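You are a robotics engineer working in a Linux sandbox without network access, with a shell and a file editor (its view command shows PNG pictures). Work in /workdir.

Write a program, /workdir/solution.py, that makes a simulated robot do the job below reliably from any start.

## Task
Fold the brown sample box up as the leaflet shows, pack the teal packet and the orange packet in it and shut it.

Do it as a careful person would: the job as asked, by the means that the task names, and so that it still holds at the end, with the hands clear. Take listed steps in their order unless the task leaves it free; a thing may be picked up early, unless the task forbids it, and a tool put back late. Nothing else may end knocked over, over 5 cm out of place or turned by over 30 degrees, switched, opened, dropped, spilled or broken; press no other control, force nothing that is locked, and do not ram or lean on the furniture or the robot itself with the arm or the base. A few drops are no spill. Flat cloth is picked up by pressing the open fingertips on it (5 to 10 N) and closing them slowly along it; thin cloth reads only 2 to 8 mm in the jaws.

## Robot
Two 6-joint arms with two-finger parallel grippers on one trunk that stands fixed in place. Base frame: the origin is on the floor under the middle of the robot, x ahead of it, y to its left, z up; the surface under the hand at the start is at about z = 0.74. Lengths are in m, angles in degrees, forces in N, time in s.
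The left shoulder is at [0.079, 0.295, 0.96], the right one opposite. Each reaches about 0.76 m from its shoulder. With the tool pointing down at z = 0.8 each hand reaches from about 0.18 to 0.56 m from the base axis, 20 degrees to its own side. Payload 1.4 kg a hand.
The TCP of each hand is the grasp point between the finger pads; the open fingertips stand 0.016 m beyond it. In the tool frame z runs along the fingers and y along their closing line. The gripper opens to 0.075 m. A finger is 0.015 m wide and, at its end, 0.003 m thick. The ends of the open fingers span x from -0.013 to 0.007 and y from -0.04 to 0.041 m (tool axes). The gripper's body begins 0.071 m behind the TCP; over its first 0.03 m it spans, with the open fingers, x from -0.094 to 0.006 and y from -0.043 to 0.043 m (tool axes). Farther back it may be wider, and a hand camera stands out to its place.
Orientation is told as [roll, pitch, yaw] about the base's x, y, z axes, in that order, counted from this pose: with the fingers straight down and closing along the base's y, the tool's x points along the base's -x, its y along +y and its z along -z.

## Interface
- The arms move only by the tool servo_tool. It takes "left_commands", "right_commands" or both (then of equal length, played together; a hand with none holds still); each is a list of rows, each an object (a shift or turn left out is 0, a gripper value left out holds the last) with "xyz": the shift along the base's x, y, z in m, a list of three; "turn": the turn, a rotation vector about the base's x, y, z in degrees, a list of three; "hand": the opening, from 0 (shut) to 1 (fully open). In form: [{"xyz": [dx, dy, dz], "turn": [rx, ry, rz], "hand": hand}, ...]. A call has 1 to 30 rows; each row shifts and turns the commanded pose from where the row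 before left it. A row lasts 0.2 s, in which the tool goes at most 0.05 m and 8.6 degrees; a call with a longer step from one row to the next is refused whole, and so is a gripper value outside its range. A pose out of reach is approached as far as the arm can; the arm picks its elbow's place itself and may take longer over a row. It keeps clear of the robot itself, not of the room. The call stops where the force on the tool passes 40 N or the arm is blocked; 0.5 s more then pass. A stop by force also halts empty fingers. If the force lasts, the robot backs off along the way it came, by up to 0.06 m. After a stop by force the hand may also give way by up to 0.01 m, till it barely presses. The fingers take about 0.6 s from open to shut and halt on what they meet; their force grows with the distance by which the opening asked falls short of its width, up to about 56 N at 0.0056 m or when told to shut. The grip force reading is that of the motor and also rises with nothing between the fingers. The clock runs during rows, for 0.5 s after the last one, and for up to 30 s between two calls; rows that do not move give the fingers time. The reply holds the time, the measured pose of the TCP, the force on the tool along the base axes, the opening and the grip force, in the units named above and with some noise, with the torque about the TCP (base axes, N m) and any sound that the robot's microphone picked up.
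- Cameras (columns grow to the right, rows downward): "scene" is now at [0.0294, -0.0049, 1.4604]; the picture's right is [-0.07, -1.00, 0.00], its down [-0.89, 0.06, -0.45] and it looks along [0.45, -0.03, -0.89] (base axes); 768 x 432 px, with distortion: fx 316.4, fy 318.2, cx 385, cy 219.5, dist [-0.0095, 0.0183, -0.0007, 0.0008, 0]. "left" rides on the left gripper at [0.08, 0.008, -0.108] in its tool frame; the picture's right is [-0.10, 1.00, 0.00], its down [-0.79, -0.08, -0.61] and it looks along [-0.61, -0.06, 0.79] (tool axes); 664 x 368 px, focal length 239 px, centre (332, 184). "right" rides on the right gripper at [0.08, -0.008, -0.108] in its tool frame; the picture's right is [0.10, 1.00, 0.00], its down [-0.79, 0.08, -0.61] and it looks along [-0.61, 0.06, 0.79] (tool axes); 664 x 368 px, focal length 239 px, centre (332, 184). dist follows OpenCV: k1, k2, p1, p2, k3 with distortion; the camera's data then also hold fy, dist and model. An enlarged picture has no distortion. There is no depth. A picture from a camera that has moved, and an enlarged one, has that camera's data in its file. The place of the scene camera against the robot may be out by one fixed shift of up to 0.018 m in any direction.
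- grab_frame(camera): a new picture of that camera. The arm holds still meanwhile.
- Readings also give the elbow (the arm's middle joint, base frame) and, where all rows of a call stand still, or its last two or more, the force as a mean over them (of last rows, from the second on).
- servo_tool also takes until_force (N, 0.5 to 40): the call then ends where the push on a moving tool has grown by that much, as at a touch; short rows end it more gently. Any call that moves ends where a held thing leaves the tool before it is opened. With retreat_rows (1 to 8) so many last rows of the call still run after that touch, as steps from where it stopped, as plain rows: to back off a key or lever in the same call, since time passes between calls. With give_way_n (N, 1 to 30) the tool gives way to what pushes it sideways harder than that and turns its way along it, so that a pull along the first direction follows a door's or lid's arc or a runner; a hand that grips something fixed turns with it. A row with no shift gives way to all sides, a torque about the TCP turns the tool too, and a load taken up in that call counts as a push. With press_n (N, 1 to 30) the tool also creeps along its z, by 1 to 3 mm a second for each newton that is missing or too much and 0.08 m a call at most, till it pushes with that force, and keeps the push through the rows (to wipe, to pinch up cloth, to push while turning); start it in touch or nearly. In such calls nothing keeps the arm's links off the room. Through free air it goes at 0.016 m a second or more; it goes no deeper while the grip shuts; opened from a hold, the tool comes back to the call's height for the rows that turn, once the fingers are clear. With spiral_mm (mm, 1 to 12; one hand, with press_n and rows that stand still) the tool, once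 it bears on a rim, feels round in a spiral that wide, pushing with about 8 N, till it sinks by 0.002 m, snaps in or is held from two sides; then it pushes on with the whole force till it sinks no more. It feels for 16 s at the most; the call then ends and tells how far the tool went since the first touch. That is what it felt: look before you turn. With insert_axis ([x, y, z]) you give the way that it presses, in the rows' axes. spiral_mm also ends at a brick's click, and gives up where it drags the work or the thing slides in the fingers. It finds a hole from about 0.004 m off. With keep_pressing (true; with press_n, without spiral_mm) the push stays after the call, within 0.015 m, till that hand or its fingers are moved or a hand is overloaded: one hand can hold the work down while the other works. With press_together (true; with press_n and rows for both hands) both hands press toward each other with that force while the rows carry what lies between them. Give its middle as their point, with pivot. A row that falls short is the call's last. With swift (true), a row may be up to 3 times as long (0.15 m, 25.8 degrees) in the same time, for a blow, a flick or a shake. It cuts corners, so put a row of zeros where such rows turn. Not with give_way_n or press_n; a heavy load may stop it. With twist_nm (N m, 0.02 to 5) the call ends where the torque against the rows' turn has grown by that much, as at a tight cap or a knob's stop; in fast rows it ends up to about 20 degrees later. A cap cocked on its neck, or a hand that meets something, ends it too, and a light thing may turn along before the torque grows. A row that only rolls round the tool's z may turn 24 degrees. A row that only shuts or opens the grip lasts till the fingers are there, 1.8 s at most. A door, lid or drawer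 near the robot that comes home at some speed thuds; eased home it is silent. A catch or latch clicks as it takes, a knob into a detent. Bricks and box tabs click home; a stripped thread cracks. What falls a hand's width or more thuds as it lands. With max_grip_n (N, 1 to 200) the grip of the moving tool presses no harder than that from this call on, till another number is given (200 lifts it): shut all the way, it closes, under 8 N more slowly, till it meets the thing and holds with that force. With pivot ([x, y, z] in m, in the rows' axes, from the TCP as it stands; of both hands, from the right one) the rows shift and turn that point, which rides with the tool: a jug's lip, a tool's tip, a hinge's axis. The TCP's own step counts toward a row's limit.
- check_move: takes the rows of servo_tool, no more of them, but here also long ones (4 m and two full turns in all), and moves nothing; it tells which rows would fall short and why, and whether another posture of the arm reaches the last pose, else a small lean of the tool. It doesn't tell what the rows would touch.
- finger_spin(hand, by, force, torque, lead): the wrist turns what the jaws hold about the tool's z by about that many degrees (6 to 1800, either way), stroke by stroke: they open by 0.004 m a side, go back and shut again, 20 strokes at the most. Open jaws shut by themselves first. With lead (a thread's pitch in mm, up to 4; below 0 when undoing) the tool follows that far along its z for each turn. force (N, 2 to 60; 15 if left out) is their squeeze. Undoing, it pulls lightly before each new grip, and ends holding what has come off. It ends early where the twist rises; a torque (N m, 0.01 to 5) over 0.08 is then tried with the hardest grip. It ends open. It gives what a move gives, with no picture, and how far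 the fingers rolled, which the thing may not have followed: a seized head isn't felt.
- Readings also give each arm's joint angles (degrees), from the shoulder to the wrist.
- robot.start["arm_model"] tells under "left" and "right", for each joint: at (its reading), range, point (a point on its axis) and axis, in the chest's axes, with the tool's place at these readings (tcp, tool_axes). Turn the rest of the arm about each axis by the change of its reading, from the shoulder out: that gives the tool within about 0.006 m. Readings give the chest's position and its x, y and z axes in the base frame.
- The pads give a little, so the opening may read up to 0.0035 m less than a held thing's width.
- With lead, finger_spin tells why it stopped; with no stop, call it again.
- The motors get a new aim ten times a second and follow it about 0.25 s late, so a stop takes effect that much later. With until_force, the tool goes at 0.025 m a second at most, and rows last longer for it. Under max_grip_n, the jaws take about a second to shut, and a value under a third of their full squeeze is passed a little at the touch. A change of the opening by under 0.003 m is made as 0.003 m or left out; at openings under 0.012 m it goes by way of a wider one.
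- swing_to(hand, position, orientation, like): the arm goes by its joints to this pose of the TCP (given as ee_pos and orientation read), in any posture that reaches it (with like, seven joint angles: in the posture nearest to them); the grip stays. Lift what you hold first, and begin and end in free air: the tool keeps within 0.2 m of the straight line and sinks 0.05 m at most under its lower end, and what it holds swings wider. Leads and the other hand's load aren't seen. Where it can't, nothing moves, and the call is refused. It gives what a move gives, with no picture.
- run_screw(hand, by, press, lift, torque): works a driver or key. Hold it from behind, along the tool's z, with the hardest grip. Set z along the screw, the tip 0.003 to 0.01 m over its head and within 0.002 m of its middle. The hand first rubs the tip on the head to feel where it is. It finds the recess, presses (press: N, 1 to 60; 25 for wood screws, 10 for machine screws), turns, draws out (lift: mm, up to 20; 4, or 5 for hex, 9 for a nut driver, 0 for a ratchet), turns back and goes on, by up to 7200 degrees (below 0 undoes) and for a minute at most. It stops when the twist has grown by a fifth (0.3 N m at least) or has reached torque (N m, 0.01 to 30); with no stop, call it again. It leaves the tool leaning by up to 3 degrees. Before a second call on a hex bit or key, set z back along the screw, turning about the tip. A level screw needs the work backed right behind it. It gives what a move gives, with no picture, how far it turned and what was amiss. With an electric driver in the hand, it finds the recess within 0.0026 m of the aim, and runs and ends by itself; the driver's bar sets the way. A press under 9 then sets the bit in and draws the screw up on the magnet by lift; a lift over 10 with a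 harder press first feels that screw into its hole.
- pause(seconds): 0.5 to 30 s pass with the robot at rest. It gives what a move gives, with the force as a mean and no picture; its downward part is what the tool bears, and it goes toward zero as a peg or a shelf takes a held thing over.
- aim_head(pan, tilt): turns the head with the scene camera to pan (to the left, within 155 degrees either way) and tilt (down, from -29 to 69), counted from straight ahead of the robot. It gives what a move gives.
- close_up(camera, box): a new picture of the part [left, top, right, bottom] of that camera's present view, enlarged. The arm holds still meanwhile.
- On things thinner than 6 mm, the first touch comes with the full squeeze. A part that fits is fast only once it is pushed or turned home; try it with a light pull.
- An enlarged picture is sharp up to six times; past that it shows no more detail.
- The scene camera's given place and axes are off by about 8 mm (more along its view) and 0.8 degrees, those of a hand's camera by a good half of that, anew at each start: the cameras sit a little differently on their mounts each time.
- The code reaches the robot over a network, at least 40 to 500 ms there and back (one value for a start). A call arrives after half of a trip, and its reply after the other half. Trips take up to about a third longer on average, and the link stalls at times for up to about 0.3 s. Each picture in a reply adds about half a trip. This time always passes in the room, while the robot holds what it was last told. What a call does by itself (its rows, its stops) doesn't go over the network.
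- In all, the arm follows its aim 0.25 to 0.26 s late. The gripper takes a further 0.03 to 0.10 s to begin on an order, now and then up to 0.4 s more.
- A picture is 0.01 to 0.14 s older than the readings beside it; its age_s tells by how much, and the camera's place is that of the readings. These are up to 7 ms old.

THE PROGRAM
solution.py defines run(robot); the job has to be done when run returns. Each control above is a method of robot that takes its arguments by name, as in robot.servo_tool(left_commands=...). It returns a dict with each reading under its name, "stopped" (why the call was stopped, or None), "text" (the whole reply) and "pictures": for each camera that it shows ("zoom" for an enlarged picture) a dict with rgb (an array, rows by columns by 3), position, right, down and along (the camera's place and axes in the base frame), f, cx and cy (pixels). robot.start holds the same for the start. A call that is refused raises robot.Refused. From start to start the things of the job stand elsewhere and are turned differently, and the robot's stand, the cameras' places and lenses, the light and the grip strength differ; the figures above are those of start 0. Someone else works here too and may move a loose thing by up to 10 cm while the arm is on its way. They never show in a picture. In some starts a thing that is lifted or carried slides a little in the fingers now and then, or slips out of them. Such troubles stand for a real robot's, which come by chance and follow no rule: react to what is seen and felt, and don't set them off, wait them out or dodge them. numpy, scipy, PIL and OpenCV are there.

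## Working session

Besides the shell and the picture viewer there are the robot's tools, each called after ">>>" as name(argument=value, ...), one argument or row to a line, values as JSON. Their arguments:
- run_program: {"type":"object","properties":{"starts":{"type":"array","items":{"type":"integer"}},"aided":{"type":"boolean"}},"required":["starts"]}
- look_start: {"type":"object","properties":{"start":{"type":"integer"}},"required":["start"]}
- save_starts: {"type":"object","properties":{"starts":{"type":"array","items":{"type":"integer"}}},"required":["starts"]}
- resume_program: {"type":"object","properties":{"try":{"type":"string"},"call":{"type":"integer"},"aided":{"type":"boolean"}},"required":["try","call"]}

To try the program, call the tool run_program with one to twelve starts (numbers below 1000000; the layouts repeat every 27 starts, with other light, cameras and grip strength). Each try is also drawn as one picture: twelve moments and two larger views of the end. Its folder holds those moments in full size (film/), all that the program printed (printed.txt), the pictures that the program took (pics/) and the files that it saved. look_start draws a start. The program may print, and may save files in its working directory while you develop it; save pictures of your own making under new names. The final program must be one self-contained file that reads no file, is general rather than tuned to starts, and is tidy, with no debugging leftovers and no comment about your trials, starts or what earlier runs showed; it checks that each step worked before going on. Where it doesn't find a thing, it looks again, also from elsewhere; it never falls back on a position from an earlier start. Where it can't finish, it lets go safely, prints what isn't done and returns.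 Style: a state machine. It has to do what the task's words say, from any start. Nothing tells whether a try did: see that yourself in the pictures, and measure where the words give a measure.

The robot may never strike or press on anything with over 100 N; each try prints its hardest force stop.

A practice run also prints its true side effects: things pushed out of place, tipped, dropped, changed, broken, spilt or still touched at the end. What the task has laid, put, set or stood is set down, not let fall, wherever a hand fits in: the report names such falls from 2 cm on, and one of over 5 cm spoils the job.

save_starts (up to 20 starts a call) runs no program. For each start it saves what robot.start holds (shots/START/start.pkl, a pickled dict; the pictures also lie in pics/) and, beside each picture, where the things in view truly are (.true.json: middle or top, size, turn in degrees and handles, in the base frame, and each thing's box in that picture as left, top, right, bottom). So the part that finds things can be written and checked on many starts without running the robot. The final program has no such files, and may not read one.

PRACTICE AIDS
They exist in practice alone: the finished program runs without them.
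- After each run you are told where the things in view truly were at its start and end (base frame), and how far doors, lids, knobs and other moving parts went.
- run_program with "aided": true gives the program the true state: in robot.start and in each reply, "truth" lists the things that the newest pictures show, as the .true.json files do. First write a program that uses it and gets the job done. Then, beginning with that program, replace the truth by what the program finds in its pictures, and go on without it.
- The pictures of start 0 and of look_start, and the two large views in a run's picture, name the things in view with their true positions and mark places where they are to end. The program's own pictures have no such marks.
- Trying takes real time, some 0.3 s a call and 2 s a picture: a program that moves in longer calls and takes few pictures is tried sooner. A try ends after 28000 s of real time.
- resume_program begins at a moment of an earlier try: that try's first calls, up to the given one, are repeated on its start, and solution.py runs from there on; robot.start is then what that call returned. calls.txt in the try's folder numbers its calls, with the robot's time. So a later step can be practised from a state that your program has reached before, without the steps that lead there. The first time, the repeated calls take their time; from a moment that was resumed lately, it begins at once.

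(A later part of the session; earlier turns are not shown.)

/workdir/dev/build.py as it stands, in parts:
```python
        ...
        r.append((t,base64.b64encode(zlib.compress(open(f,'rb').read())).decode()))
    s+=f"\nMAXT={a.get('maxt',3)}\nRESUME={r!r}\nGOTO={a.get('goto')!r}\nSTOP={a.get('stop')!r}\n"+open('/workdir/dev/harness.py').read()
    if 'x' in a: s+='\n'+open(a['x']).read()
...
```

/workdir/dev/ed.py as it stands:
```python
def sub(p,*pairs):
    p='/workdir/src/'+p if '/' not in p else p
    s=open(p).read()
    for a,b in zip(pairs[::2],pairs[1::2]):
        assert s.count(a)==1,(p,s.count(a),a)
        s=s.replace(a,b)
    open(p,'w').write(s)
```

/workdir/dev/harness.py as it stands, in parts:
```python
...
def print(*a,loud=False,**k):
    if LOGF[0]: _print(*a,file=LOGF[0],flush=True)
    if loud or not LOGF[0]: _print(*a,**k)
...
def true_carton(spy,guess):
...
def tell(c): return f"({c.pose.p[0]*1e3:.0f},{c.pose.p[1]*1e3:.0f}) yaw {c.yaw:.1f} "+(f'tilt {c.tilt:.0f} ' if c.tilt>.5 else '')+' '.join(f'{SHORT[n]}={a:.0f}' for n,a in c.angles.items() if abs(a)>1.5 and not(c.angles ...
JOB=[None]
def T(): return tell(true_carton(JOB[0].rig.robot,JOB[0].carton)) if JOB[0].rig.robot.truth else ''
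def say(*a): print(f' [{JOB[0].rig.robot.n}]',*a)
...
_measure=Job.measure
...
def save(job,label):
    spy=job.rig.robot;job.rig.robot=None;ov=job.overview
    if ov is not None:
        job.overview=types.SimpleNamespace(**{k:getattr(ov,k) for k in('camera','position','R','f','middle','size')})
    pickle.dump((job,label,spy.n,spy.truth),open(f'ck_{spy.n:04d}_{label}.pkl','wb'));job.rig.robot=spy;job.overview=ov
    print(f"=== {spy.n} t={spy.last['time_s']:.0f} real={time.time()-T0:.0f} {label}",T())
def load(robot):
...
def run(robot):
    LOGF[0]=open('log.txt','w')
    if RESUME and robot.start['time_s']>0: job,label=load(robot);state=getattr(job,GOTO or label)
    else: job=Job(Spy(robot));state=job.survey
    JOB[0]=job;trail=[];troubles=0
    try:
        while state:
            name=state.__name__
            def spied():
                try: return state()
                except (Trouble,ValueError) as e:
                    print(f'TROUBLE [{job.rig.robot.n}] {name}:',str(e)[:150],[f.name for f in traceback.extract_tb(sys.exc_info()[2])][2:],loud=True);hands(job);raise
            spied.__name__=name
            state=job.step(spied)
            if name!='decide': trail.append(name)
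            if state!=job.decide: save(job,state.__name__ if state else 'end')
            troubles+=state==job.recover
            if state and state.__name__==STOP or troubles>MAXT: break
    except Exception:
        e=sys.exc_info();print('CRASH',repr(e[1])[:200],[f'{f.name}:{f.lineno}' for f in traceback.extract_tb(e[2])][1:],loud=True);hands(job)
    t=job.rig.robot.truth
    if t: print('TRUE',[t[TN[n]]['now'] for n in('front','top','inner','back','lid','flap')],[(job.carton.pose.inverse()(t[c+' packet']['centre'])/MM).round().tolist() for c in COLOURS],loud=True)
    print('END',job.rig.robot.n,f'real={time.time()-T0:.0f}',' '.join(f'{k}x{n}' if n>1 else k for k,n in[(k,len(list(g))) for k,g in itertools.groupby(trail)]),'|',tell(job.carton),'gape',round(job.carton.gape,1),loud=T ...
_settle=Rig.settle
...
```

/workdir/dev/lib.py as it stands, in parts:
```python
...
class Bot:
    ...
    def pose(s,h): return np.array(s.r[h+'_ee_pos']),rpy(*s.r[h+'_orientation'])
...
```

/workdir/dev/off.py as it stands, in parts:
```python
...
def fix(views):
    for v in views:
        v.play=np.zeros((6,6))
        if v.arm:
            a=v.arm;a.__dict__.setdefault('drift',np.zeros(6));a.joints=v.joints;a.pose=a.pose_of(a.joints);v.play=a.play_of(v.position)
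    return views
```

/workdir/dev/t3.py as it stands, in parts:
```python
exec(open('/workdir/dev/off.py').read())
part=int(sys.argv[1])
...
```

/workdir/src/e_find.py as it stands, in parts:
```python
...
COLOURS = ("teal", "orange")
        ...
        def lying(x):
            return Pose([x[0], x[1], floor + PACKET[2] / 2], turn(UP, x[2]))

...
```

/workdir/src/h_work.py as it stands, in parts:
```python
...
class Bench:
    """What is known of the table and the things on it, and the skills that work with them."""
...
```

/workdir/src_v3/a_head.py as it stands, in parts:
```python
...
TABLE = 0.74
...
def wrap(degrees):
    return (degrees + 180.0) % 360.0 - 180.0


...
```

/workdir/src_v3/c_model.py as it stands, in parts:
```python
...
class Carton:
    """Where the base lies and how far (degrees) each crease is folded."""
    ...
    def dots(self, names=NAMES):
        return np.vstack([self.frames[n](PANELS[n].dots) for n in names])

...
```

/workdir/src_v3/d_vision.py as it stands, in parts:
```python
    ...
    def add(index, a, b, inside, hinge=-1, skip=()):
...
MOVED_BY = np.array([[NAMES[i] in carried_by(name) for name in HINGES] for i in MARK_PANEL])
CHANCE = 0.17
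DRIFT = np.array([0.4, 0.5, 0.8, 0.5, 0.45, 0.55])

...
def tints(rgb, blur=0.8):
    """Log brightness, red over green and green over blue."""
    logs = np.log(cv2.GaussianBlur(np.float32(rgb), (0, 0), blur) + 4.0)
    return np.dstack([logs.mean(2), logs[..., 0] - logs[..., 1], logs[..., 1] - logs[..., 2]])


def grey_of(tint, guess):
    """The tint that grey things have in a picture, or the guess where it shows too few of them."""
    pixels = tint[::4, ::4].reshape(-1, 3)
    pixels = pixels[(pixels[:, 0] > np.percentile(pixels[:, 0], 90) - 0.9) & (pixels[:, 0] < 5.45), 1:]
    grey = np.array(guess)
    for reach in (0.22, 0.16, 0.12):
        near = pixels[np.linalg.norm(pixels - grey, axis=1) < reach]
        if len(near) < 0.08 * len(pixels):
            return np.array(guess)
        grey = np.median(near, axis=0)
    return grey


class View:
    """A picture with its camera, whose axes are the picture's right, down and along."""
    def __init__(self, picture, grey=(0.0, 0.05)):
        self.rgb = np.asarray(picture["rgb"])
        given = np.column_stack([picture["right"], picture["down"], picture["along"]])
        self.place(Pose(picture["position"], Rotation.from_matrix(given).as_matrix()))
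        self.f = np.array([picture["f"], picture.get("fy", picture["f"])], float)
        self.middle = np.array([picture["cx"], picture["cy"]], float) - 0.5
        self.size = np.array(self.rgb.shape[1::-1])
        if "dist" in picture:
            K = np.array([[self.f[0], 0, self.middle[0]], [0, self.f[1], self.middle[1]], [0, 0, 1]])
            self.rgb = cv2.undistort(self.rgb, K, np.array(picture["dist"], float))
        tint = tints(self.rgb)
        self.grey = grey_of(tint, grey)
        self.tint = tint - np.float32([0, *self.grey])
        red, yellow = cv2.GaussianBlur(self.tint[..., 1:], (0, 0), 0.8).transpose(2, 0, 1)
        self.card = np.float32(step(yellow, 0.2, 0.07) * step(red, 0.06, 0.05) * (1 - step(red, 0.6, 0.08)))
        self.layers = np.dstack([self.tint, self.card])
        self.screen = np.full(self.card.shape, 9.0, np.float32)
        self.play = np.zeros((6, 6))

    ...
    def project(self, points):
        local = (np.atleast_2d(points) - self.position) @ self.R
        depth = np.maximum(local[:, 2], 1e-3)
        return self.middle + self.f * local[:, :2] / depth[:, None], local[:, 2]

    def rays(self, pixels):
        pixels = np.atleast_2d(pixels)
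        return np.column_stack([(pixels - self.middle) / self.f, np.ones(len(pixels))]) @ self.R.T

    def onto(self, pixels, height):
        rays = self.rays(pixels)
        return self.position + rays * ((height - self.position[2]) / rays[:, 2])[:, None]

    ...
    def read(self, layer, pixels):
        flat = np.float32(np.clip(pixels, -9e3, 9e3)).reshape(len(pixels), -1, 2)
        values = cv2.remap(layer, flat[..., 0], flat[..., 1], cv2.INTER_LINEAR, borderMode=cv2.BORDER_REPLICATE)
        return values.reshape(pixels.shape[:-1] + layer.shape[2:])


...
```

```bash
cd /workdir; cat > /tmp/g.py <<'E'
exec(open('/workdir/dev/off.py').read())
import os
seen=set()
for d in sorted(glob.glob('runs/07[2-9]_*')+glob.glob('runs/08*')):
    s=d.split('start')[1]
    if s in seen or not os.path.exists(d+'/pics/004_scene.png'): continue
    seen.add(s)
    j=json.load(open(d+'/pics/004_scene.json'));j['rgb']=cv2.imread(d+'/pics/004_scene.png')[...,::-1]
    v=View(j);t=tints(v.rgb)
    f=glob.glob(d+'/ck_*calibrate*')
    c=pickle.load(open(f[0],'rb'))[0].carton if f else Carton.lying(.35,-.06,70)
    px=v.project(c.dots(['base','back','front']))[0];b=v.read(t,px)
    tab=np.array([[x,y,TABLE] for x in np.arange(.28,.66,.01) for y in np.arange(-.15,.35,.01)])
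    tt=v.read(t,v.project(tab)[0]);g=grey_of(tt.reshape(-1,1,3).repeat(4,0).repeat(4,1),(0,.05))
    bm=np.median(b,0)
    print(s.rjust(3),'f',round(j['f']),'grey',v.grey.round(2),'tablegrey',g.round(2),'blank',bm.round(2),'rel',(bm[1:]-v.grey).round(2),'rel2',(bm[1:]-g).round(2),'card',np.median(v.read(v.card,px)).round(2))
E
python3 /tmp/g.py
```

```text
  1 f 286 grey [0.05 0.07] tablegrey [0.04 0.07] blank [4.03 0.24 0.32] rel [0.18 0.25] rel2 [0.19 0.26] card 0.81
  4 f 260 grey [0.11 0.14] tablegrey [0.05 0.08] blank [4.42 0.24 0.34] rel [0.14 0.2 ] rel2 [0.19 0.27] card 0.46
  5 f 318 grey [0.08 0.05] tablegrey [0.05 0.04] blank [4.33 0.24 0.3 ] rel [0.16 0.24] rel2 [0.19 0.26] card 0.75
  7 f 311 grey [0.06 0.11] tablegrey [0.04 0.09] blank [4.41 0.23 0.35] rel [0.16 0.24] rel2 [0.18 0.26] card 0.74
 11 f 260 grey [0.09 0.09] tablegrey [0.04 0.02] blank [4.46 0.23 0.29] rel [0.14 0.2 ] rel2 [0.2  0.27] card 0.48
 14 f 357 grey [0.03 0.08] tablegrey [0.01 0.05] blank [4.29 0.2  0.32] rel [0.17 0.25] rel2 [0.19 0.28] card 0.79
  2 f 327 grey [0.09 0.08] tablegrey [0.06 0.03] blank [4.52 0.26 0.32] rel [0.17 0.24] rel2 [0.2  0.29] card 0.77
  3 f 311 grey [0.06 0.11] tablegrey [0.06 0.1 ] blank [4.39 0.23 0.35] rel [0.17 0.25] rel2 [0.17 0.25] card 0.79
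 27 f 284 grey [0.11 0.11] tablegrey [0.07 0.06] blank [4.47 0.26 0.32] rel [0.15 0.21] rel2 [0.19 0.26] card 0.57
 33 f 266 grey [0.13 0.12] tablegrey [0.08 0.05] blank [4.43 0.27 0.32] rel [0.14 0.2 ] rel2 [0.19 0.27] card 0.48
 35 f 302 grey [0.12 0.16] tablegrey [0.1  0.15] blank [4.54 0.28 0.4 ] rel [0.16 0.23] rel2 [0.18 0.24] card 0.71
 36 f 283 grey [0.07 0.13] tablegrey [0.04 0.09] blank [4.42 0.22 0.35] rel [0.15 0.22] rel2 [0.18 0.26] card 0.63
 37 f 275 grey [0.11 0.13] tablegrey [0.09 0.12] blank [4.33 0.27 0.38] rel [0.16 0.24] rel2 [0.18 0.25] card 0.76
 38 f 274 grey [0.08 0.07] tablegrey [0.03 0.02] blank [4.44 0.22 0.28] rel [0.15 0.21] rel2 [0.19 0.26] card 0.54
 39 f 339 grey [0.11 0.1 ] tablegrey [0.06 0.05] blank [4.55 0.26 0.31] rel [0.15 0.21] rel2 [0.2  0.27] card 0.57
 40 f 303 grey [0.11 0.12] tablegrey [0.1  0.11] blank [4.39 0.28 0.36] rel [0.17 0.24] rel2 [0.18 0.24] card 0.74
 42 f 268 grey [0.1 0.1] tablegrey [0.06 0.05] blank [4.3  0.26 0.35] rel [0.17 0.25] rel2 [0.2 0.3] card 0.81
 47 f 296 grey [0.02 0.07] tablegrey [0.03 0.08] blank [4.48 0.19 0.3 ] rel [0.17 0.24] rel2 [0.17 0.22] card 0.73
 50 f 322 grey [0.08 0.08] tablegrey [0.04 0.02] blank [4.41 0.23 0.29] rel [0.15 0.21] rel2 [0.19 0.27] card 0.55
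 53 f 265 grey [0.12 0.11] tablegrey [0.1  0.09] blank [4.24 0.28 0.36] rel [0.16 0.25] rel2 [0.18 0.27] card 0.78
 16 f 266 grey [0.1  0.12] tablegrey [0.09 0.12] blank [4.59 0.27 0.36] rel [0.17 0.24] rel2 [0.18 0.24] card 0.76
 17 f 326 grey [0.02 0.08] tablegrey [0.   0.08] blank [4.58 0.18 0.33] rel [0.17 0.24] rel2 [0.18 0.25] card 0.77
 18 f 307 grey [0.12 0.12] tablegrey [0.11 0.12] blank [4.62 0.29 0.37] rel [0.17 0.24] rel2 [0.18 0.24] card 0.77
 19 f 322 grey [0.04 0.05] tablegrey [0.02 0.03] blank [4.37 0.2  0.27] rel [0.16 0.22] rel2 [0.18 0.24] card 0.63
 21 f 290 grey [0.1  0.11] tablegrey [0.08 0.09] blank [4.39 0.26 0.35] rel [0.16 0.24] rel2 [0.18 0.26] card 0.76
 22 f 261 grey [0.08 0.09] tablegrey [0.03 0.03] blank [4.57 0.22 0.29] rel [0.14 0.2 ] rel2 [0.19 0.26] card 0.48
 24 f 293 grey [0.02 0.05] tablegrey [0.   0.04] blank [4.13 0.19 0.28] rel [0.16 0.23] rel2 [0.18 0.25] card 0.7
 25 f 332 grey [0.08 0.11] tablegrey [0.06 0.11] blank [4.3  0.24 0.35] rel [0.16 0.24] rel2 [0.18 0.24] card 0.75
 54 f 276 grey [0.05 0.06] tablegrey [0.03 0.03] blank [4.47 0.21 0.29] rel [0.16 0.22] rel2 [0.18 0.25] card 0.63
 66 f 280 grey [0.06 0.06] tablegrey [0.04 0.05] blank [4.53 0.22 0.29] rel [0.16 0.23] rel2 [0.18 0.25] card 0.71
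 69 f 348 grey [0.03 0.02] tablegrey [0.01 0.01] blank [4.52 0.19 0.26] rel [0.17 0.24] rel2 [0.18 0.25] card 0.75
 10 f 330 grey [0.02 0.08] tablegrey [-0.    0.07] blank [4.3  0.18 0.32] rel [0.17 0.24] rel2 [0.18 0.25] card 0.74
 12 f 300 grey [0.12 0.11] tablegrey [0.1 0.1] blank [4.45 0.29 0.35] rel [0.17 0.25] rel2 [0.18 0.25] card 0.78
 13 f 277 grey [0.03 0.04] tablegrey [0.01 0.03] blank [3.99 0.2  0.29] rel [0.17 0.25] rel2 [0.19 0.26] card 0.8
 15 f 362 grey [0.07 0.12] tablegrey [0.06 0.11] blank [4.33 0.24 0.37] rel [0.17 0.25] rel2 [0.19 0.26] card 0.8
 20 f 283 grey [0.09 0.08] tablegrey [0.04 0.02] blank [4.52 0.23 0.29] rel [0.15 0.2 ] rel2 [0.19 0.27] card 0.51
 23 f 316 grey [0.02 0.02] tablegrey [0.01 0.01] blank [4.38 0.18 0.24] rel [0.16 0.23] rel2 [0.17 0.23] card 0.68
 31 f 263 grey [-0.01  0.08] tablegrey [-0.07  0.  ] blank [4.39 0.12 0.26] rel [0.13 0.18] rel2 [0.18 0.26] card 0.32
 49 f 280 grey [0.04 0.11] tablegrey [0.02 0.1 ] blank [4.32 0.2  0.35] rel [0.16 0.24] rel2 [0.18 0.25] card 0.76
  6 f 323 grey [-0.    0.07] tablegrey [-0.02  0.03] blank [4.41 0.16 0.3 ] rel [0.16 0.24] rel2 [0.19 0.27] card 0.73
 81 f 317 grey [0.05 0.06] tablegrey [0.02 0.02] blank [4.58 0.21 0.28] rel [0.16 0.22] rel2 [0.19 0.26] card 0.65
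  9 f 271 grey [0.07 0.12] tablegrey [0.05 0.11] blank [4.34 0.23 0.35] rel [0.16 0.24] rel2 [0.18 0.25] card 0.72
 93 f 293 grey [0.06 0.07] tablegrey [0.04 0.06] blank [4.42 0.22 0.31] rel [0.16 0.24] rel2 [0.18 0.25] card 0.75
```

```bash
cd /workdir; cat > /tmp/ev.py <<'E'
exec(open('/workdir/dev/off.py').read())
import random
fs=sorted(glob.glob('runs/082_*/obs_*'));random.seed(1);random.shuffle(fs)
out=[]
for f in fs[:60]:
    views,e,(doubt,),st,t,fresh=pickle.load(open(f,'rb'));fix(views)
    b=Bench.__new__(Bench);b.carton=e;b.held={i:h for i,h in enumerate(st['held'])};b.rig=types.SimpleNamespace(clicks=2*st['locked'])
    fit=_measure(b,views,doubt)
    out.append((fit.match,np.linalg.norm((fit.carton.pose.p-t.pose.p)[:2])*1e3,abs(wrap(fit.carton.yaw-t.yaw))))
out=np.array(out);np.save(sys.argv[1],out);print(out.mean(0),np.median(out,0),np.sort(out[:,0])[:5],np.sort(out[:,1])[-5:])
E
time python3 /tmp/ev.py /tmp/a.npy
python3 - <<'E'
exec(open('/workdir/dev/ed.py').read())
sub('d_vision','''def grey_of(tint, guess):
    """The tint that grey things have in a picture, or the guess where it shows too few of them."""
    pixels = tint[::4, ::4].reshape(-1, 3)
''','''def grey_of(pixels, guess):
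    """The tint that the grey ones among these pixels have, or the guess where there are too few of them."""
    if len(pixels) < 300:
        return np.array(guess)
''','''        self.grey = grey_of(tint, grey)
''','''        grid = np.mgrid[:self.size[0]:4, :self.size[1]:4].reshape(2, -1).T
        on_table = (np.abs(self.onto(grid, TABLE)[:, :2] - WORK_MIDDLE) < WORK_HALF).all(1) & (self.rays(grid)[:, 2] < 0)
        self.grey = grey_of(tint[grid[on_table, 1], grid[on_table, 0]], grey)
''','''CHANCE = 0.17
''','''WORK_MIDDLE, WORK_HALF = (0.46, 0.07), (0.22, 0.32)
CHANCE = 0.17
''')
E
time python3 /tmp/ev.py /tmp/b.npy; python3 /tmp/g.py | awk '{print $NF}' | sort | head -5 | tr '\n' ' '
```

```text
[0.505 6.757 0.578] [0.503 5.465 0.619] [0.24  0.284 0.414 0.417 0.419] [12.591 15.19  15.589 16.75  16.945]
[0.505 6.757 0.578] [0.503 5.465 0.619] [0.24  0.284 0.414 0.417 0.419] [12.591 15.19  15.589 16.75  16.945]
0.32 0.46 0.48 0.48 0.48 
real	0m59.977s
user	0m59.843s
sys	0m0.381s
Traceback (most recent call last):
  File "<stdin>", line 2, in <module>
  File "<string>", line 3, in sub
FileNotFoundError: [Errno 2] No such file or directory: '/workdir/src/d_vision'

real	0m57.324s
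user	0m57.367s
sys	0m0.304s
```

```bash
cd /workdir; cat dev/ed.py; python3 - <<'E'
exec(open('/workdir/dev/ed.py').read())
sub('d_vision.py','''def grey_of(tint, guess):
    """The tint that grey things have in a picture, or the guess where it shows too few of them."""
    pixels = tint[::4, ::4].reshape(-1, 3)
''','''def grey_of(pixels, guess):
    """The tint that the grey ones among these pixels have, or the guess where there are too few of them."""
    if len(pixels) < 300:
        return np.array(guess)
''','''        self.grey = grey_of(tint, grey)
''','''        grid = np.mgrid[:self.size[0]:4, :self.size[1]:4].reshape(2, -1).T
        on_table = (np.abs(self.onto(grid, TABLE)[:, :2] - WORK_MIDDLE) < WORK_HALF).all(1) & (self.rays(grid)[:, 2] < 0)
        self.grey = grey_of(tint[grid[on_table, 1], grid[on_table, 0]], grey)
''','''CHANCE = 0.17
''','''WORK_MIDDLE, WORK_HALF = (0.46, 0.07), (0.22, 0.32)
CHANCE = 0.17
''')
E
time python3 /tmp/ev.py /tmp/b.npy; python3 /tmp/g.py | awk '{print $NF}' | sort | head -5 | tr '\n' ' '
```

```text
def sub(p,*pairs):
    p='/workdir/src/'+p if '/' not in p else p
    s=open(p).read()
    for a,b in zip(pairs[::2],pairs[1::2]):
        assert s.count(a)==1,(p,s.count(a),a)
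        s=s.replace(a,b)
    open(p,'w').write(s)
[0.51  6.758 0.578] [0.514 5.465 0.63 ] [0.235 0.329 0.423 0.425 0.439] [12.574 15.173 15.576 16.752 16.938]
real	0m54.736s
user	0m54.960s
sys	0m0.260s
Traceback (most recent call last):
  File "/tmp/g.py", line 14, in <module>
    tt=v.read(t,v.project(tab)[0]);g=grey_of(tt.reshape(-1,1,3).repeat(4,0).repeat(4,1),(0,.05))
                                     ~~~~~~~^^^^^^^^^^^^^^^^^^^^^^^^^^^^^^^^^^^^^^^^^^^^^^^^^^^^
  File "/workdir/src/d_vision.py", line 55, in grey_of
    pixels = pixels[(pixels[:, 0] > np.percentile(pixels[:, 0], 90) - 0.9) & (pixels[:, 0] < 5.45), 1:]
             ~~~~~~^^^^^^^^^^^^^^^^^^^^^^^^^^^^^^^^^^^^^^^^^^^^^^^^^^^^^^^^^^^^^^^^^^^^^^^^^^^^^^^^^^^^
IndexError: boolean index did not match indexed array along axis 1; size of axis is 4 but size of corresponding boolean axis is 3
```

```bash
cd /workdir; sed -i 's/g=grey_of(tt.reshape(-1,1,3).repeat(4,0).repeat(4,1),(0,.05))/g=grey_of(tt,(0,.05))/' /tmp/g.py; python3 /tmp/g.py | awk '{print $NF}' | sort | head -8 | tr '\n' ' '
python3 - <<'E'
exec(open('/workdir/dev/ed.py').read())
sub('/workdir/dev/harness.py',"def T(): return tell(true_carton(JOB[0].rig.robot,JOB[0].carton)) if JOB[0].rig.robot.truth else ''","def T(): return tell(true_carton(JOB[0].rig.robot,JOB[0].carton)) if JOB[0].rig.robot.truth and JOB[0].carton else ''",
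"    if t: print('TRUE',","    if t and job.carton and all(c+' packet' in t for c in COLOURS): print('TRUE',",
"tell(job.carton),'gape',round(job.carton.gape,1),loud","job.carton and (tell(job.carton),'gape',round(job.carton.gape,1)),loud")
E
for s in 12 9 23; do echo == $s; awk '/=== .* shut/{p=1} p{print}' runs/082_start$s/log.txt | grep -v "pinch\|carry" | cut -c1-170 | head -62; done
```

```text
0.67 0.68 0.73 0.75 0.77 0.77 0.78 0.78 == 12
=== 994 t=1893 real=2343 shut (378,29) yaw -151.0 b=38 l=38 fl=52 w+=99 w-=100
 [1000] look m=0.56/551 moved 1,0 err 2.3 3.7 1.0 w+=103/99 w-=105/100 l[3,0,0] r[4,0,1]
 [1001] S [0 0 0] 0 tilt 0 [38, 38, 52, 99, 100] r[ -1 171  61][-1 -1  0] l[  1 -88  46][1 2 0]
 [1004] S [0 0 0] 0 tilt 0 [38, 38, 52, 99, 100] r[  0 145  42][0 1 1] l[  0 -67  36][0 0 0]
 [1005] S [0 0 0] 0 tilt 0 [56, 39, 52, 99, 100] r[ -2 111  51][-2  2  1] l[  0 -67  36][0 0 0]
 [1006] S [0 0 0] 0 tilt 0 [74, 45, 52, 99, 100] r[-2 84 55][-2  4  2] l[  0 -67  36][0 0 0]
 [1008] S [0 0 0] -1 tilt 0 [90, 56, 52, 99, 100] r[-2 54 48][-2  1 -1] l[  0 -67  36][0 0 0]
 [1009] S [0 0 0] -1 tilt 0 [90, 61, 52, 99, 100] r[-3 46 54][-3  0 -2] l[  0 -67  36][0 0 0]
 [1011] S [  3 -15   0] -3 tilt 0 [88, 56, 52, 99, 100] r[ 0 35 63][ 0 -4  2] l[  0 -98  44][ 0  2 -2]
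 [1015] S [  3 -16   0] -3 tilt 0 [88, 57, 52, 99, 100] r[ 1 38 62][ 1 -1  1] l[ -1 -96  83][-1 -1  2]
 [1018] look m=0.56/346 moved 16,4 err 1.7 3.2 0.5 b=89/88 l=56/57 w+=103/99 w-=105/100 l[0,1,1] r[-3,-2,-2]
 [1019] S [ -3 -30   0] -4 tilt 0 [86, 55, 52, 99, 100] r[ 0 41 60][ 0  2 -1] l[  2 -96  82][ 2 -1  1]
 [1020] S [ -4 -31   0] -5 tilt 0 [84, 57, 62, 99, 100] r[ 0 41 60][ 0  2 -1] l[  1 -88  79][ 1 -7  1]
 [1021] S [ -4 -31   0] -6 tilt 0 [84, 57, 79, 99, 100] r[ 0 41 60][ 0  2 -1] l[ -1 -80  68][ -1 -10   0]
 [1022] S [ -4 -31   0] -6 tilt 0 [84, 57, 94, 99, 100] r[ 0 41 60][ 0  2 -1] l[  0 -68  60][ 0 -9 -2]
 [1023] S [ -5 -31   0] -6 tilt 0 [84, 57, 106, 99, 100] r[ 0 42 60][ 0  3 -1] l[  0 -55  56][  0 -13  -7]
 [1024] S [ -5 -31   0] -6 tilt 0 [84, 56, 118, 99, 100] r[ 0 42 61][0 3 0] l[  1 -47  59][  1 -16  -9]
 [1025] S [ -5 -31   0] -6 tilt 0 [84, 56, 126, 99, 100] r[ 0 42 61][0 3 0] l[  1 -41  60][  1 -15 -10]
 [1025] insist [ 1.  2. -2.] lead 18 (368,59) yaw -157.7 b=84 l=56 fl=126 w+=99 w-=100
 [1026] S [ -5 -31   0] -7 tilt 0 [87, 60, 122, 99, 100] r[-1 37 57][-1  3  7] l[  1 -50  52][  1 -14  -9]
 [1031] S [ -7 -34   0] -7 tilt 0 [90, 64, 74, 99, 100] r[-3 28 51][-3 -6  1] l[  1 -92  63][ 1 -7 -3]
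 [1033] S [ -7 -34   0] -7 tilt 0 [90, 70, 35, 99, 100] r[-2 28 49][-2 -4  2] l[   0 -108   72][ 0 -8 -3]
 [1038] S [ -6 -70   0] -12 tilt 0 [61, 44, 54, 99, 100] r[10 51 82][ 10  -1 -10] l[   3 -106   74][ 3 -6 -1]
 [1045] look m=0.56/486 moved 56,9 err 1.0 3.2 0.5 l=45/45 w+=103/99 w-=105/100 l[,1,-1,-1] r[3,1,1]
=== 1045 t=1962 real=2450 shut (350,94) yaw -163.2 b=59 l=45 fl=54 w+=99 w-=100
 [1051] look m=0.49/580 moved 0,0 err 1.8 3.1 0.6 b=54/50 l=44/40 w+=103/99 w-=105/100 l[3,1,0] r[0,1,0]
 [1052] S [0 0 0] 0 tilt 0 [50, 40, 54, 99, 100] r[  0 137  72][ 0 -2 -2] l[  0 -90  45][ 0  0 -1]
 [1053] S [0 0 0] 0 tilt 0 [53, 40, 54, 99, 100] r[  7 107  52][ 7 -4 -2] l[  6 -69  33][ 6 -2 -3]
 [1055] S [0 0 0] 0 tilt 0 [54, 40, 54, 99, 100] r[ -2 107  52][-2  1  2] l[  6 -69  33][ 6 -2 -3]
 [1056] S [ 0 -2  0] 0 tilt 0 [71, 46, 54, 99, 100] r[-3 77 55][-3 -1  4] l[  6 -69  33][ 6 -2 -3]
 [1059] S [ 0 -2  0] 0 tilt 0 [88, 52, 54, 99, 100] r[-1 54 48][-1  1 -1] l[  6 -69  33][ 6 -2 -3]
 [1060] S [ 1 -2  0] 0 tilt 0 [90, 54, 54, 99, 100] r[-1 49 53][-1  3 -3] l[  6 -69  32][ 6 -2 -4]
 [1062] S [  1 -26   0] 0 tilt 0 [81, 54, 54, 99, 100] r[ 0 35 66][ 0 -4  5] l[ -2 -99  47][-2  1  1]
 [1065] S [  1 -26   0] 0 tilt 0 [81, 55, 54, 99, 100] r[-1 38 64][-1 -1  3] l[  0 -94  79][0 0 1]
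 [1068] look m=0.53/413 moved 27,0 err 1.1 3.0 0.6 b=82/81 l=55/55 w+=103/99 w-=105/100 l[-1,,0,,2] r[,0,-2,-1]
 [1069] S [  2 -44   0] 1 tilt 0 [86, 59, 54, 99, 100] r[ 2 40 57][ 2  1 -4] l[  2 -95  81][ 2 -1  3]
 [1073] S [  0 -64   0] 0 tilt 0 [74, 56, 75, 99, 100] r[ 0 38 63][ 0 -1  2] l[  3 -88  75][ 3 -8  0]
 [1074] S [  0 -64   0] 0 tilt 0 [73, 56, 90, 99, 100] r[ 0 38 63][ 0 -1  2] l[  3 -79  69][ 3 -9  1]
 [1075] S [  0 -64   0] 0 tilt 0 [73, 57, 101, 99, 100] r[ 0 38 63][ 0 -1  2] l[  3 -67  63][ 3 -8  1]
 [1076] S [  0 -64   0] 0 tilt 0 [73, 56, 112, 99, 100] r[ 0 39 64][0 0 3] l[  3 -54  60][  3 -12  -3]
 [1077] S [  0 -64   0] 0 tilt 0 [73, 56, 123, 99, 100] r[ 0 39 64][0 0 3] l[  3 -44  63][  3 -13  -5]
 [1077] insist [ 3. -2.  0.] lead 12 (331,155) yaw -163.7 b=73 l=56 fl=123 w+=99 w-=100
 [1078] S [  0 -64   0] 0 tilt 0 [74, 58, 131, 99, 99] r[ 0 38 64][ 0  4 14] l[  3 -44  57][ 3 -8 -4]
   ?? settle right left 8.2mm 2.1deg [ 0.1 -0.  -0.4 -0.4  1.9  0.1] elbow 70.0
      hist 14.1 err [-1.9  0.9  0.7] lag [ 2.3 -0.6 -0.3] way [ 1. -1.  1.]
      hist 12.2 err [-1.  -0.8  1.7] lag [ 3.   0.1 -1.7] way [ 1. -1. -1.]
      hist 11.4 err [-0.9 -0.7  1.3] lag [ 2.3  0.9 -2.1] way [ 1.  1. -1.]
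      hist 10.6 err [-0.7 -0.9  1.3] lag [ 2.7  1.7 -3. ] way [ 1.  1. -1.]
      hist 10.0 err [-0.6 -0.7  1. ] lag [ 1.8  1.6 -2.4] way [ 1.  1. -1.]
      hist 9.4 err [-0.2 -1.   0.9] lag [ 2.1  2.6 -2.6] way [ 1.  1. -1.]
      hist 8.8 err [-0.2 -0.6  0.2] lag [ 1.1  1.7 -1.3] way [ 1.  1. -1.]
      hist 8.6 err [-0.2 -0.3 -0.4] lag [ 0.7  1.  -0.2] way [ 1.  1. -1.]
 [1087] S [ -1 -61   0] 0 tilt 0 [90, 93, 95, 99, 98] r[-5 20 27][ -5 -14 -23] l[  2 -87  68][ 2 -2  2]
 [1093] S [ 18 -39   0] 0 tilt 0 [88, 96, 84, 99, 98] r[-3 37 63][-3  5 16] l[   1 -101   75][ 1 -1  0]
 [1095] S [ 18 -39   0] 0 tilt 0 [88, 96, 84, 99, 98] r[-6 54 95][-6  2  3] l[   0 -101   75][ 0 -1  0]
 [1102] look m=0.64/345 moved 21,0 err 1.6 2.7 0.6 l=91/96 fl=90/84 w+=103/99 w-=105/98 l[,0,-1,,0] r[0,1,0]
=== 1102 t=2039 real=2560 press_home (321,126) yaw -163.1 b=88 l=96 fl=84 w+=99 w-=98
 [1107] look m=0.68/207 moved 1,0 err 1.6 2.2 0.4 fl=90/84 w+=103/99 w-=105/98 l[,3,-1,,1]
   ?? settle left left 1.0mm 0.3deg [ 0.  -0.  -0.1  0.3 -0.   0.1] elbow 121.0
      hist 0.6 err [ 0.8 -1.1  1.2] lag [-0.4  1.2  0.1] way [1.  0.7 1. ]
      hist 1.6 err [ 0.6 -1.1  1.2] lag [-2.   1.4 -0.9] way [-1.  1. -1.]
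      hist 2.8 err [-0.4 -0.1  0.2] lag [-1.6  1.5 -1.1] way [-1.  1. -1.]
== 9
=== 893 t=1808 real=2232 shut (384,19) yaw 164.0 b=36 l=37 fl=52 w+=103 w-=100
 [899] look m=0.61/628 moved 0,0 err 0.3 2.5 0.5 be-=90/86 l[,2,-1,,0] r[,2,-1,,0]
 [900] S [0 0 0] 0 tilt 0 [36, 37, 52, 103, 100] r[  3 179  52][ 3  3 -6] l[ -6 -88  51][-6  2  5]
 [908] S [0 0 0] 0 tilt 0 [36, 37, 52, 103, 100] r[  1 148  41][1 0 3] l[  0 -68  38][ 0 -1  2]
 [910] S [ 0 -3  0] 0 tilt 0 [51, 38, 52, 103, 100] r[  1 113  50][1 2 0] l[  0 -68  38][ 0 -1  2]
 [911] S [ 0 -3  0] 0 tilt 0 [69, 46, 52, 103, 100] r[ 1 85 54][1 3 0] l[  0 -68  38][ 0 -1  2]
 [915] S [-1 -3  0] 0 tilt 0 [88, 52, 52, 103, 100] r[ 1 55 50][1 2 1] l[  0 -67  38][0 0 2]
 [916] S [ 0 -3  0] 0 tilt 0 [90, 57, 52, 103, 100] r[ 2 49 53][ 2  3 -3] l[  0 -67  38][0 0 2]
 [918] S [ -1 -23   0] 1 tilt 0 [84, 54, 52, 103, 100] r[-1 38 64][-1 -1  3] l[ -2 -99  46][-2  1  0]
 [920] S [ -1 -24   0] 1 tilt 0 [83, 54, 52, 103, 100] r[-1 38 64][-1 -1  3] l[ -3 -93  79][-3  1  0]
 [924] look m=0.57/429 moved 24,1 err -0.1 2.2 0.4 b=83/83 l=55/54 l[0,2,4] r[-2,-1,,0]
 [925] S [ -4 -36   0] 1 tilt 0 [89, 55, 52, 103, 100] r[ 2 41 60][ 2  2 -1] l[ -1 -94  79][-1  0  0]
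 [927] S [ -4 -36   0] 1 tilt 0 [89, 55, 57, 103, 100] r[ 2 41 61][2 2 0] l[  0 -90  76][  0 -10   0]
 [928] S [ -4 -36   0] 1 tilt 0 [88, 55, 71, 103, 100] r[ 2 41 61][2 2 0] l[  0 -84  68][  0 -14   0]
 [930] S [ -4 -36   0] 1 tilt 0 [88, 55, 88, 103, 100] r[ 2 41 61][2 2 0] l[ -1 -70  60][ -1 -11  -2]
 [931] S [ -4 -36   0] 1 tilt 0 [88, 55, 103, 103, 100] r[ 2 41 61][2 2 0] l[ -1 -57  56][ -1 -15  -7]
 [932] S [ -3 -38   0] 1 tilt 0 [90, 49, 119, 103, 100] r[ 2 40 63][2 1 2] l[ -1 -47  60][ -1 -16  -8]
 [933] S [ -4 -40   0] 1 tilt 0 [90, 48, 128, 103, 100] r[ 2 39 63][2 0 2] l[ -1 -42  61][ -1 -16  -9]
 [933] insist [-1.  1. -2.] lead 18 (399,56) yaw 165.0 b=90 l=48 fl=128 w+=103 w-=100
 [934] S [ -5 -46   0] 1 tilt 0 [90, 51, 127, 103, 100] r[ 0 32 62][ 0 -2 12] l[ -2 -51  55][ -2 -15  -6]
   ?? settle right left 4.2mm 1.0deg [ 0.1  0.1 -0.  -1.1  0.5  0.2] elbow 102.0
      hist 11.9 err [-1.3 -0.1  0.6] lag [ 1.9  0.  -1.1] way [ 1. -1.  1.]
      hist 10.8 err [-1.1 -0.2  0.5] lag [ 1.9  1.1 -1.7] way [ 1.  1. -1.]
      hist 8.3 err [-0.3 -0.5 -0. ] lag [ 1.2  1.  -0.7] way [ 1.  1. -1.]
      hist 7.8 err [-0.1 -0.6 -0.1] lag [ 1.4  1.7 -0.6] way [ 1.   1.  -0.8]
      hist 7.1 err [-0.1 -0.5 -0.5] lag [0.7 1.3 0. ] way [1. 1. 1.]
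      hist 6.3 err [-0.  -0.2 -0.9] lag [0.6 1.5 0.9] way [0.8 1.  1. ]
 [941] S [ -7 -42   0] 0 tilt 0 [87, 91, 89, 102, 100] r[-4 36 34][ -4   2 -16] l[ -4 -86  66][-4 -1  0]
 [946] S [ -4 -38   0] 0 tilt 0 [87, 92, 87, 102, 100] r[ 1 35 48][1 3 1] l[  -3 -102   74][-3 -2 -1]
 [951] S [ -4 -38   0] 0 tilt 0 [87, 92, 87, 102, 100] r[ 2 51 92][ 2 -1  0] l[  -4 -102   74][-4 -2 -1]
 [954] look m=0.61/434 moved 14,1 err 0.2 2.5 0.6 l=91/92 l[,2,-2,-1] r[1,2,1]
=== 954 t=1893 real=2360 press_home (398,54) yaw 163.8 b=87 l=92 fl=87 w+=102 w-=100
 [959] look m=0.70/264 moved 0,0 err 0.1 2.6 0.5 l[,1,-1,,2]
 [969] look m=0.70/263 moved 0,0 err 0.1 2.7 0.5 l=89/92 l[,0,-1,,0]
=== 969 t=1918 real=2380 finish (398,54) yaw 163.8 b=87 l=92 fl=87 w+=102 w-=100
 [972] held 3 (398,54) yaw 163.8 b=87 l=92 fl=87 w+=102 w-=100
 [975] look m=0.69/437 moved 0,0 err 0.1 2.7 0.6 l=91/92 l[,1,-1,,3] r[,2,-2,,0]
=== 977 t=1948 real=2404 end (398,54) yaw 164.0 b=87 l=92 fl=87 w+=102 w-=100
TRUE [89.5, 81.7, 97.4, 87.4, 92.3, 87.3] [[29.0, 12.0, 11.0], [-32.0, 14.0, 11.0]]
END 977 real=2404 survey calibrate first_sidex4 second_side square_sidex2 turn_earx4 raise_front lock_front raise_back raise_wingx2 square_wing lay_flat bend_flap bend_li
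== 23
=== 963 t=1900 real=2367 shut (423,-31) yaw 178.0 b=37 l=34 fl=52 w+=100 w-=104
 [969] look m=0.56/621 moved 0,0 err 1.7 10.4 1.1 w+=104/100 l[,2,,3,-2] r[,2,-2,,1]
 [970] S [0 0 0] 0 tilt 0 [37, 34, 52, 100, 104] r[ -2 179  61][-2  2  3] l[ -3 -90  49][-3  0  3]
 [974] S [0 0 0] 0 tilt 0 [37, 34, 52, 100, 104] r[ -1 148  39][-1 -1  1] l[  1 -68  35][ 1 -1 -1]
 [975] S [0 0 0] 0 tilt 0 [56, 38, 52, 100, 104] r[ -1 111  54][-1 -1  4] l[  1 -68  35][ 1 -1 -1]
 [977] S [0 0 0] 0 tilt 0 [74, 44, 52, 100, 103] r[ 0 84 54][ 0  1 -1] l[  0 -68  35][ 0 -1 -1]
 [978] S [1 0 0] 0 tilt 0 [90, 54, 52, 100, 103] r[ 2 56 48][ 2  3 -1] l[  0 -68  35][ 0 -1 -1]
 [980] S [0 0 0] 0 tilt 0 [90, 57, 52, 100, 103] r[-2 44 59][-2 -2  3] l[  0 -68  35][ 0 -1 -1]
 [983] S [  2 -10   0] 0 tilt 0 [90, 57, 52, 100, 103] r[ 1 36 61][ 1 -3  0] l[  -3 -100   48][-3  0  2]
 [985] S [  2 -11   0] 0 tilt 0 [90, 56, 52, 100, 103] r[ 1 36 61][ 1 -3  0] l[ -1 -95  81][-1  0 -1]
 [989] look m=0.51/417 moved 12,1 err 1.5 10.6 1.6 b=90/90 l=57/56 w+=104/100 l[1,1,4] r[-2,,2,,0]
 [990] S [ -1 -17   0] 1 tilt 0 [90, 56, 52, 100, 103] r[ 2 40 59][ 2  1 -2] l[  0 -96  83][ 0 -1  1]
 [991] S [ -1 -18   0] 1 tilt 0 [90, 57, 55, 100, 103] r[ 2 40 59][ 2  1 -2] l[  2 -85  78][ 2 -4 -1]
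 [992] S [ -1 -18   0] 1 tilt 0 [90, 57, 70, 100, 103] r[ 1 40 59][ 1  1 -2] l[  1 -79  70][ 1 -9  2]
 [993] S [ -1 -18   0] 1 tilt 0 [90, 57, 80, 100, 103] r[ 1 40 59][ 1  1 -2] l[  1 -69  64][  1 -10   2]
 [994] S [ -1 -18   0] 1 tilt 0 [89, 58, 92, 100, 103] r[ 1 40 59][ 1  1 -2] l[  1 -59  59][  1 -17  -4]
 [995] S [ -1 -18   0] 1 tilt 0 [89, 57, 101, 100, 103] r[ 2 40 60][ 2  1 -1] l[  2 -53  57][  2 -22 -11]
 [996] S [ -1 -18   0] 1 tilt 0 [90, 54, 114, 100, 103] r[ 2 40 60][ 2  1 -1] l[  2 -45  57][  2 -21 -14]
 [996] insist [ 2. -1. -6.] lead 20 (424,-13) yaw 178.8 b=90 l=54 fl=114 w+=100 w-=103
 [997] S [ -3 -21   0] 1 tilt 0 [90, 57, 111, 100, 103] r[ 0 36 60][ 0  2 10] l[  0 -52  52][  0 -16  -9]
 [1001] S [ -3 -22   0] 1 tilt 0 [88, 74, 96, 100, 103] r[-1 33 48][-1 -1 -2] l[ -4 -88  69][-4 -3  3]
 [1002] S [ -3 -22   0] 1 tilt 0 [89, 93, 87, 100, 103] r[ 0 31 34][  0  -1 -13] l[   0 -102   77][ 0 -2  2]
 [1007] S [ -3 -22   0] 1 tilt 0 [88, 94, 86, 100, 103] r[ 5 53 91][ 5  1 -1] l[   0 -103   77][ 0 -3  2]
 [1011] look m=0.59/446 moved 10,1 err 1.3 10.0 1.3 l=91/94 fl=90/86 w+=104/100 l[,0,,1,-4] r[,2,-1,,2]
=== 1011 t=1970 real=2472 press_home (426,-9) yaw 179.3 b=88 l=94 fl=86 w+=100 w-=103
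 [1016] look m=0.58/208 moved 0,0 err 1.6 9.8 0.9 fl=90/86 w+=104/100 l[3,1,0]
 [1022] look m=0.58/217 moved 0,0 err 1.6 9.9 1.0 l=92/94 fl=90/86 w+=104/100 l[,0,,0,-1]
=== 1022 t=1992 real=2493 finish (426,-9) yaw 179.3 b=88 l=94 fl=86 w+=100 w-=103
 [1025] held 3 (426,-9) yaw 179.3 b=88 l=94 fl=86 w+=100 w-=103
 [1028] look m=0.64/475 moved 0,0 err 1.4 10.0 1.2 l=91/94 fl=90/86 w+=104/100 l[0,2,0] r[,1,-1,,3]
=== 1030 t=2027 real=2517 end (426,-9) yaw 179.0 b=88 l=94 fl=86 w+=100 w-=103
TRUE [89.5, 80.9, 98.1, 87.5, 93.7, 86.0] [[32.0, 13.0, 10.0], [-26.0, 18.0, 10.0]]
END 1030 real=2517 survey calibrate first_sidex3 turn_round square_side turn_round first_side square_side turn_earx4 raise_front lock_front raise_back raise_wingx2 square
```

```bash
cd /workdir; for s in 6 10 20 81 93; do echo == $s; awk '/=== .* shut/{p=1} /=== .* press_home/{p=0} p{print}' runs/082_start$s/log.txt | grep " S \|look\|insist" | tail -n +6 | sed 's/tilt 0//; s/, [0-9]*, [0-9]*\] /] /; s/  */ /g' | cut -c1-90 | awk '/look/{print substr($0,1,12);n=0;next} /insist/{print prev; print "insist"; n=-9; next} {n++; if(n<=2) print; prev=$0}'; done
```

```text
== 6
 [1119] S [0 4 0] -1 [90, 55, 53] r[-2 57 49][-2 4 0] l[ -1 -65 36][-1 2 0]
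 [1121] S [3 3 0] -4 [90, 62, 53] r[ 3 46 55][ 3 0 -1] l[ -1 -65 36][-1 2 0]
 [1128] look
 [1129] S [ -2 -19 0] -5 [90, 57, 53] r[ 1 39 61][1 0 0] l[ -2 -90 81][-2 5 1]
 [1130] S [ -1 -19 0] -5 [90, 57, 61] r[ 1 39 61][1 0 0] l[ -1 -86 77][-1 -5 0]
 [1134] S [ -2 -20 0] -5 [90, 52, 120] r[ 0 39 64][0 0 3] l[ -2 -44 59][ -2 -13 -9]
insist
 [1135] S [ -4 -20 0] -6 [90, 59, 119] r[-1 36 60][-1 2 10] l[ -1 -49 52][ -1 -13 -9]
 [1144] S [ -5 -21 0] -7 [90, 75, 99] r[-2 29 47][-2 -5 -3] l[ 0 -85 67][0 0 1]
 [1149] S [ -2 -23 0] -8 [87, 83, 93] r[ 4 31 46][ 4 -1 -1] l[ 0 -98 75][0 2 0]
 [1152] S [ -4 -23 0] -8 [86, 83, 93] r[ 4 52 85][ 4 0 -7] l[ 0 -99 75][0 1 0]
 [1156] look
== 10
 [986] S [ 1 -1 0] 0 [89, 53, 51] r[ 0 55 50][0 2 1] l[ 0 -67 37][0 0 1]
 [987] S [ 0 -1 0] 0 [90, 55, 51] r[-5 48 60][-5 2 4] l[ 0 -67 37][0 0 1]
 [995] look 
 [996] S [ 4 -20 0] 0 [90, 57, 51] r[-2 38 63][-2 -1 2] l[ 3 -96 83][ 3 -1 3]
 [998] S [ 4 -20 0] 0 [90, 58, 54] r[-2 40 62][-2 1 1] l[ 0 -86 82][ 0 -5 5]
 [1003] S [ 4 -20 0] 1 [83, 63, 107] r[-2 44 63][-2 5 2] l[ 2 -48 59][ 2 -24 -12]
insist
 [1004] S [ 4 -20 0] 1 [88, 63, 109] r[-2 37 62][-2 3 12] l[ 1 -53 51][ 1 -17 -10]
 [1009] S [ 3 -21 0] 1 [87, 81, 94] r[-2 34 47][-2 0 -3] l[ 1 -85 69][1 0 3]
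 [1016] S [ 6 -22 0] 0 [89, 88, 92] r[ 2 30 43][ 2 -2 -4] l[ 1 -100 78][1 0 3]
 [1022] S [ 4 -24 0] 1 [87, 89, 90] r[-1 52 92][-1 0 0] l[ 1 -100 78][1 0 3]
 [1025] look
== 20
 [872] S [2 2 0] -3 [90, 56, 52] r[ 0 54 51][0 1 2] l[ -2 -65 38][-2 2 2]
 [873] S [2 2 0] -3 [90, 60, 52] r[-1 47 57][-1 1 1] l[ -2 -66 38][-2 1 2]
 [880] look 
 [881] S [ 1 -18 0] -3 [90, 59, 52] r[ 1 39 61][1 0 0] l[ 2 -95 83][ 2 -1 4]
 [882] S [ 1 -18 0] -3 [90, 59, 57] r[ 1 39 61][1 0 0] l[ 0 -84 80][ 0 -4 4]
 [887] S [ 1 -18 0] -4 [88, 58, 116] r[ 0 40 63][0 1 2] l[ -2 -44 60][ -2 -20 -11]
insist
 [888] S [ -1 -18 0] -4 [90, 64, 114] r[-1 36 58][-1 2 8] l[ -2 -50 52][ -2 -14 -9]
 [893] S [ -5 -18 0] -6 [88, 73, 97] r[-4 35 52][-4 1 2] l[ 0 -84 70][0 1 4]
 [895] S [ -2 -21 0] -6 [90, 85, 94] r[-2 30 44][-2 -2 -3] l[ 1 -99 79][1 1 4]
 [898] S [ 0 -23 0] -8 [87, 87, 91] r[ 2 52 89][ 2 0 -3] l[ 1 -100 79][1 0 4]
 [902] look 
== 81
 [913] S [-1 1 0] 1 [90, 58, 53] l[ 1 53 50][1 0 1] r[ 0 -67 35][ 0 0 -1]
 [914] S [-2 1 0] 3 [90, 60, 53] l[ 1 46 58][1 0 2] r[ 0 -67 35][ 0 0 -1]
 [921] look 
 [922] S [ -3 -24 0] 6 [89, 56, 53] l[-2 38 60][-2 -1 -1] r[ 1 -93 79][1 1 0]
 [923] S [ -3 -24 0] 6 [89, 56, 64] l[-2 38 60][-2 -1 -1] r[ -2 -86 76][-2 -6 0]
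 [928] S [ -1 -25 0] 7 [88, 54, 124] l[-1 38 63][-1 -1 2] r[ -1 -42 59][ -1 -15 -11]
insist
 [929] S [ -1 -26 0] 8 [90, 57, 124] l[ 0 34 59][0 0 9] r[ 2 -47 52][ 2 -11 -9]
 [938] S [ 1 -26 0] 9 [90, 69, 99] l[ 2 29 49][ 2 -5 -1] r[ 2 -81 72][2 4 6]
 [942] S [ -4 -36 0] 6 [87, 88, 90] l[-4 21 38][ -4 -11 -9] r[ 5 -96 82][5 4 7]
 [947] S [ -5 -33 0] 6 [87, 89, 90] l[-6 53 87][-6 1 -5] r[ 5 -96 82][5 4 7]
 [951] look 
== 93
 [862] S [ 0 -2 0] 1 [90, 50, 53] l[ 2 56 51][2 3 2] r[ -1 -67 35][-1 0 -1]
 [864] S [-1 -2 0] 1 [90, 58, 53] l[ 4 47 56][4 1 0] r[ -1 -67 35][-1 0 -1]
 [871] look 
 [872] S [ 3 -31 0] 7 [88, 55, 53] l[-2 38 62][-2 -1 1] r[ 1 -94 75][ 1 0 -3]
 [873] S [ 3 -31 0] 7 [88, 55, 66] l[-2 38 62][-2 -1 1] r[ -4 -89 73][-4 -9 -2]
 [878] S [ 5 -33 0] 9 [88, 50, 132] l[ 0 38 64][ 0 -1 3] r[ -3 -42 58][ -3 -18 -13]
insist
 [879] S [ 5 -33 0] 9 [90, 54, 126] l[ 0 33 60][ 0 -1 10] r[ -2 -52 49][ -2 -16 -12]
 [884] S [ 6 -33 0] 9 [87, 86, 92] l[ 3 32 38][ 3 -2 -12] r[ -1 -86 66][-1 -1 0]
 [888] S [ 6 -33 0] 9 [87, 83, 93] l[-3 27 46][-3 -5 -1] r[ 3 -98 74][ 3 2 -1]
 [890] S [ 6 -33 0] 9 [86, 83, 93] l[-1 54 89][-1 2 -3] r[ 3 -99 74][ 3 1 -1]
 [895] look 
```

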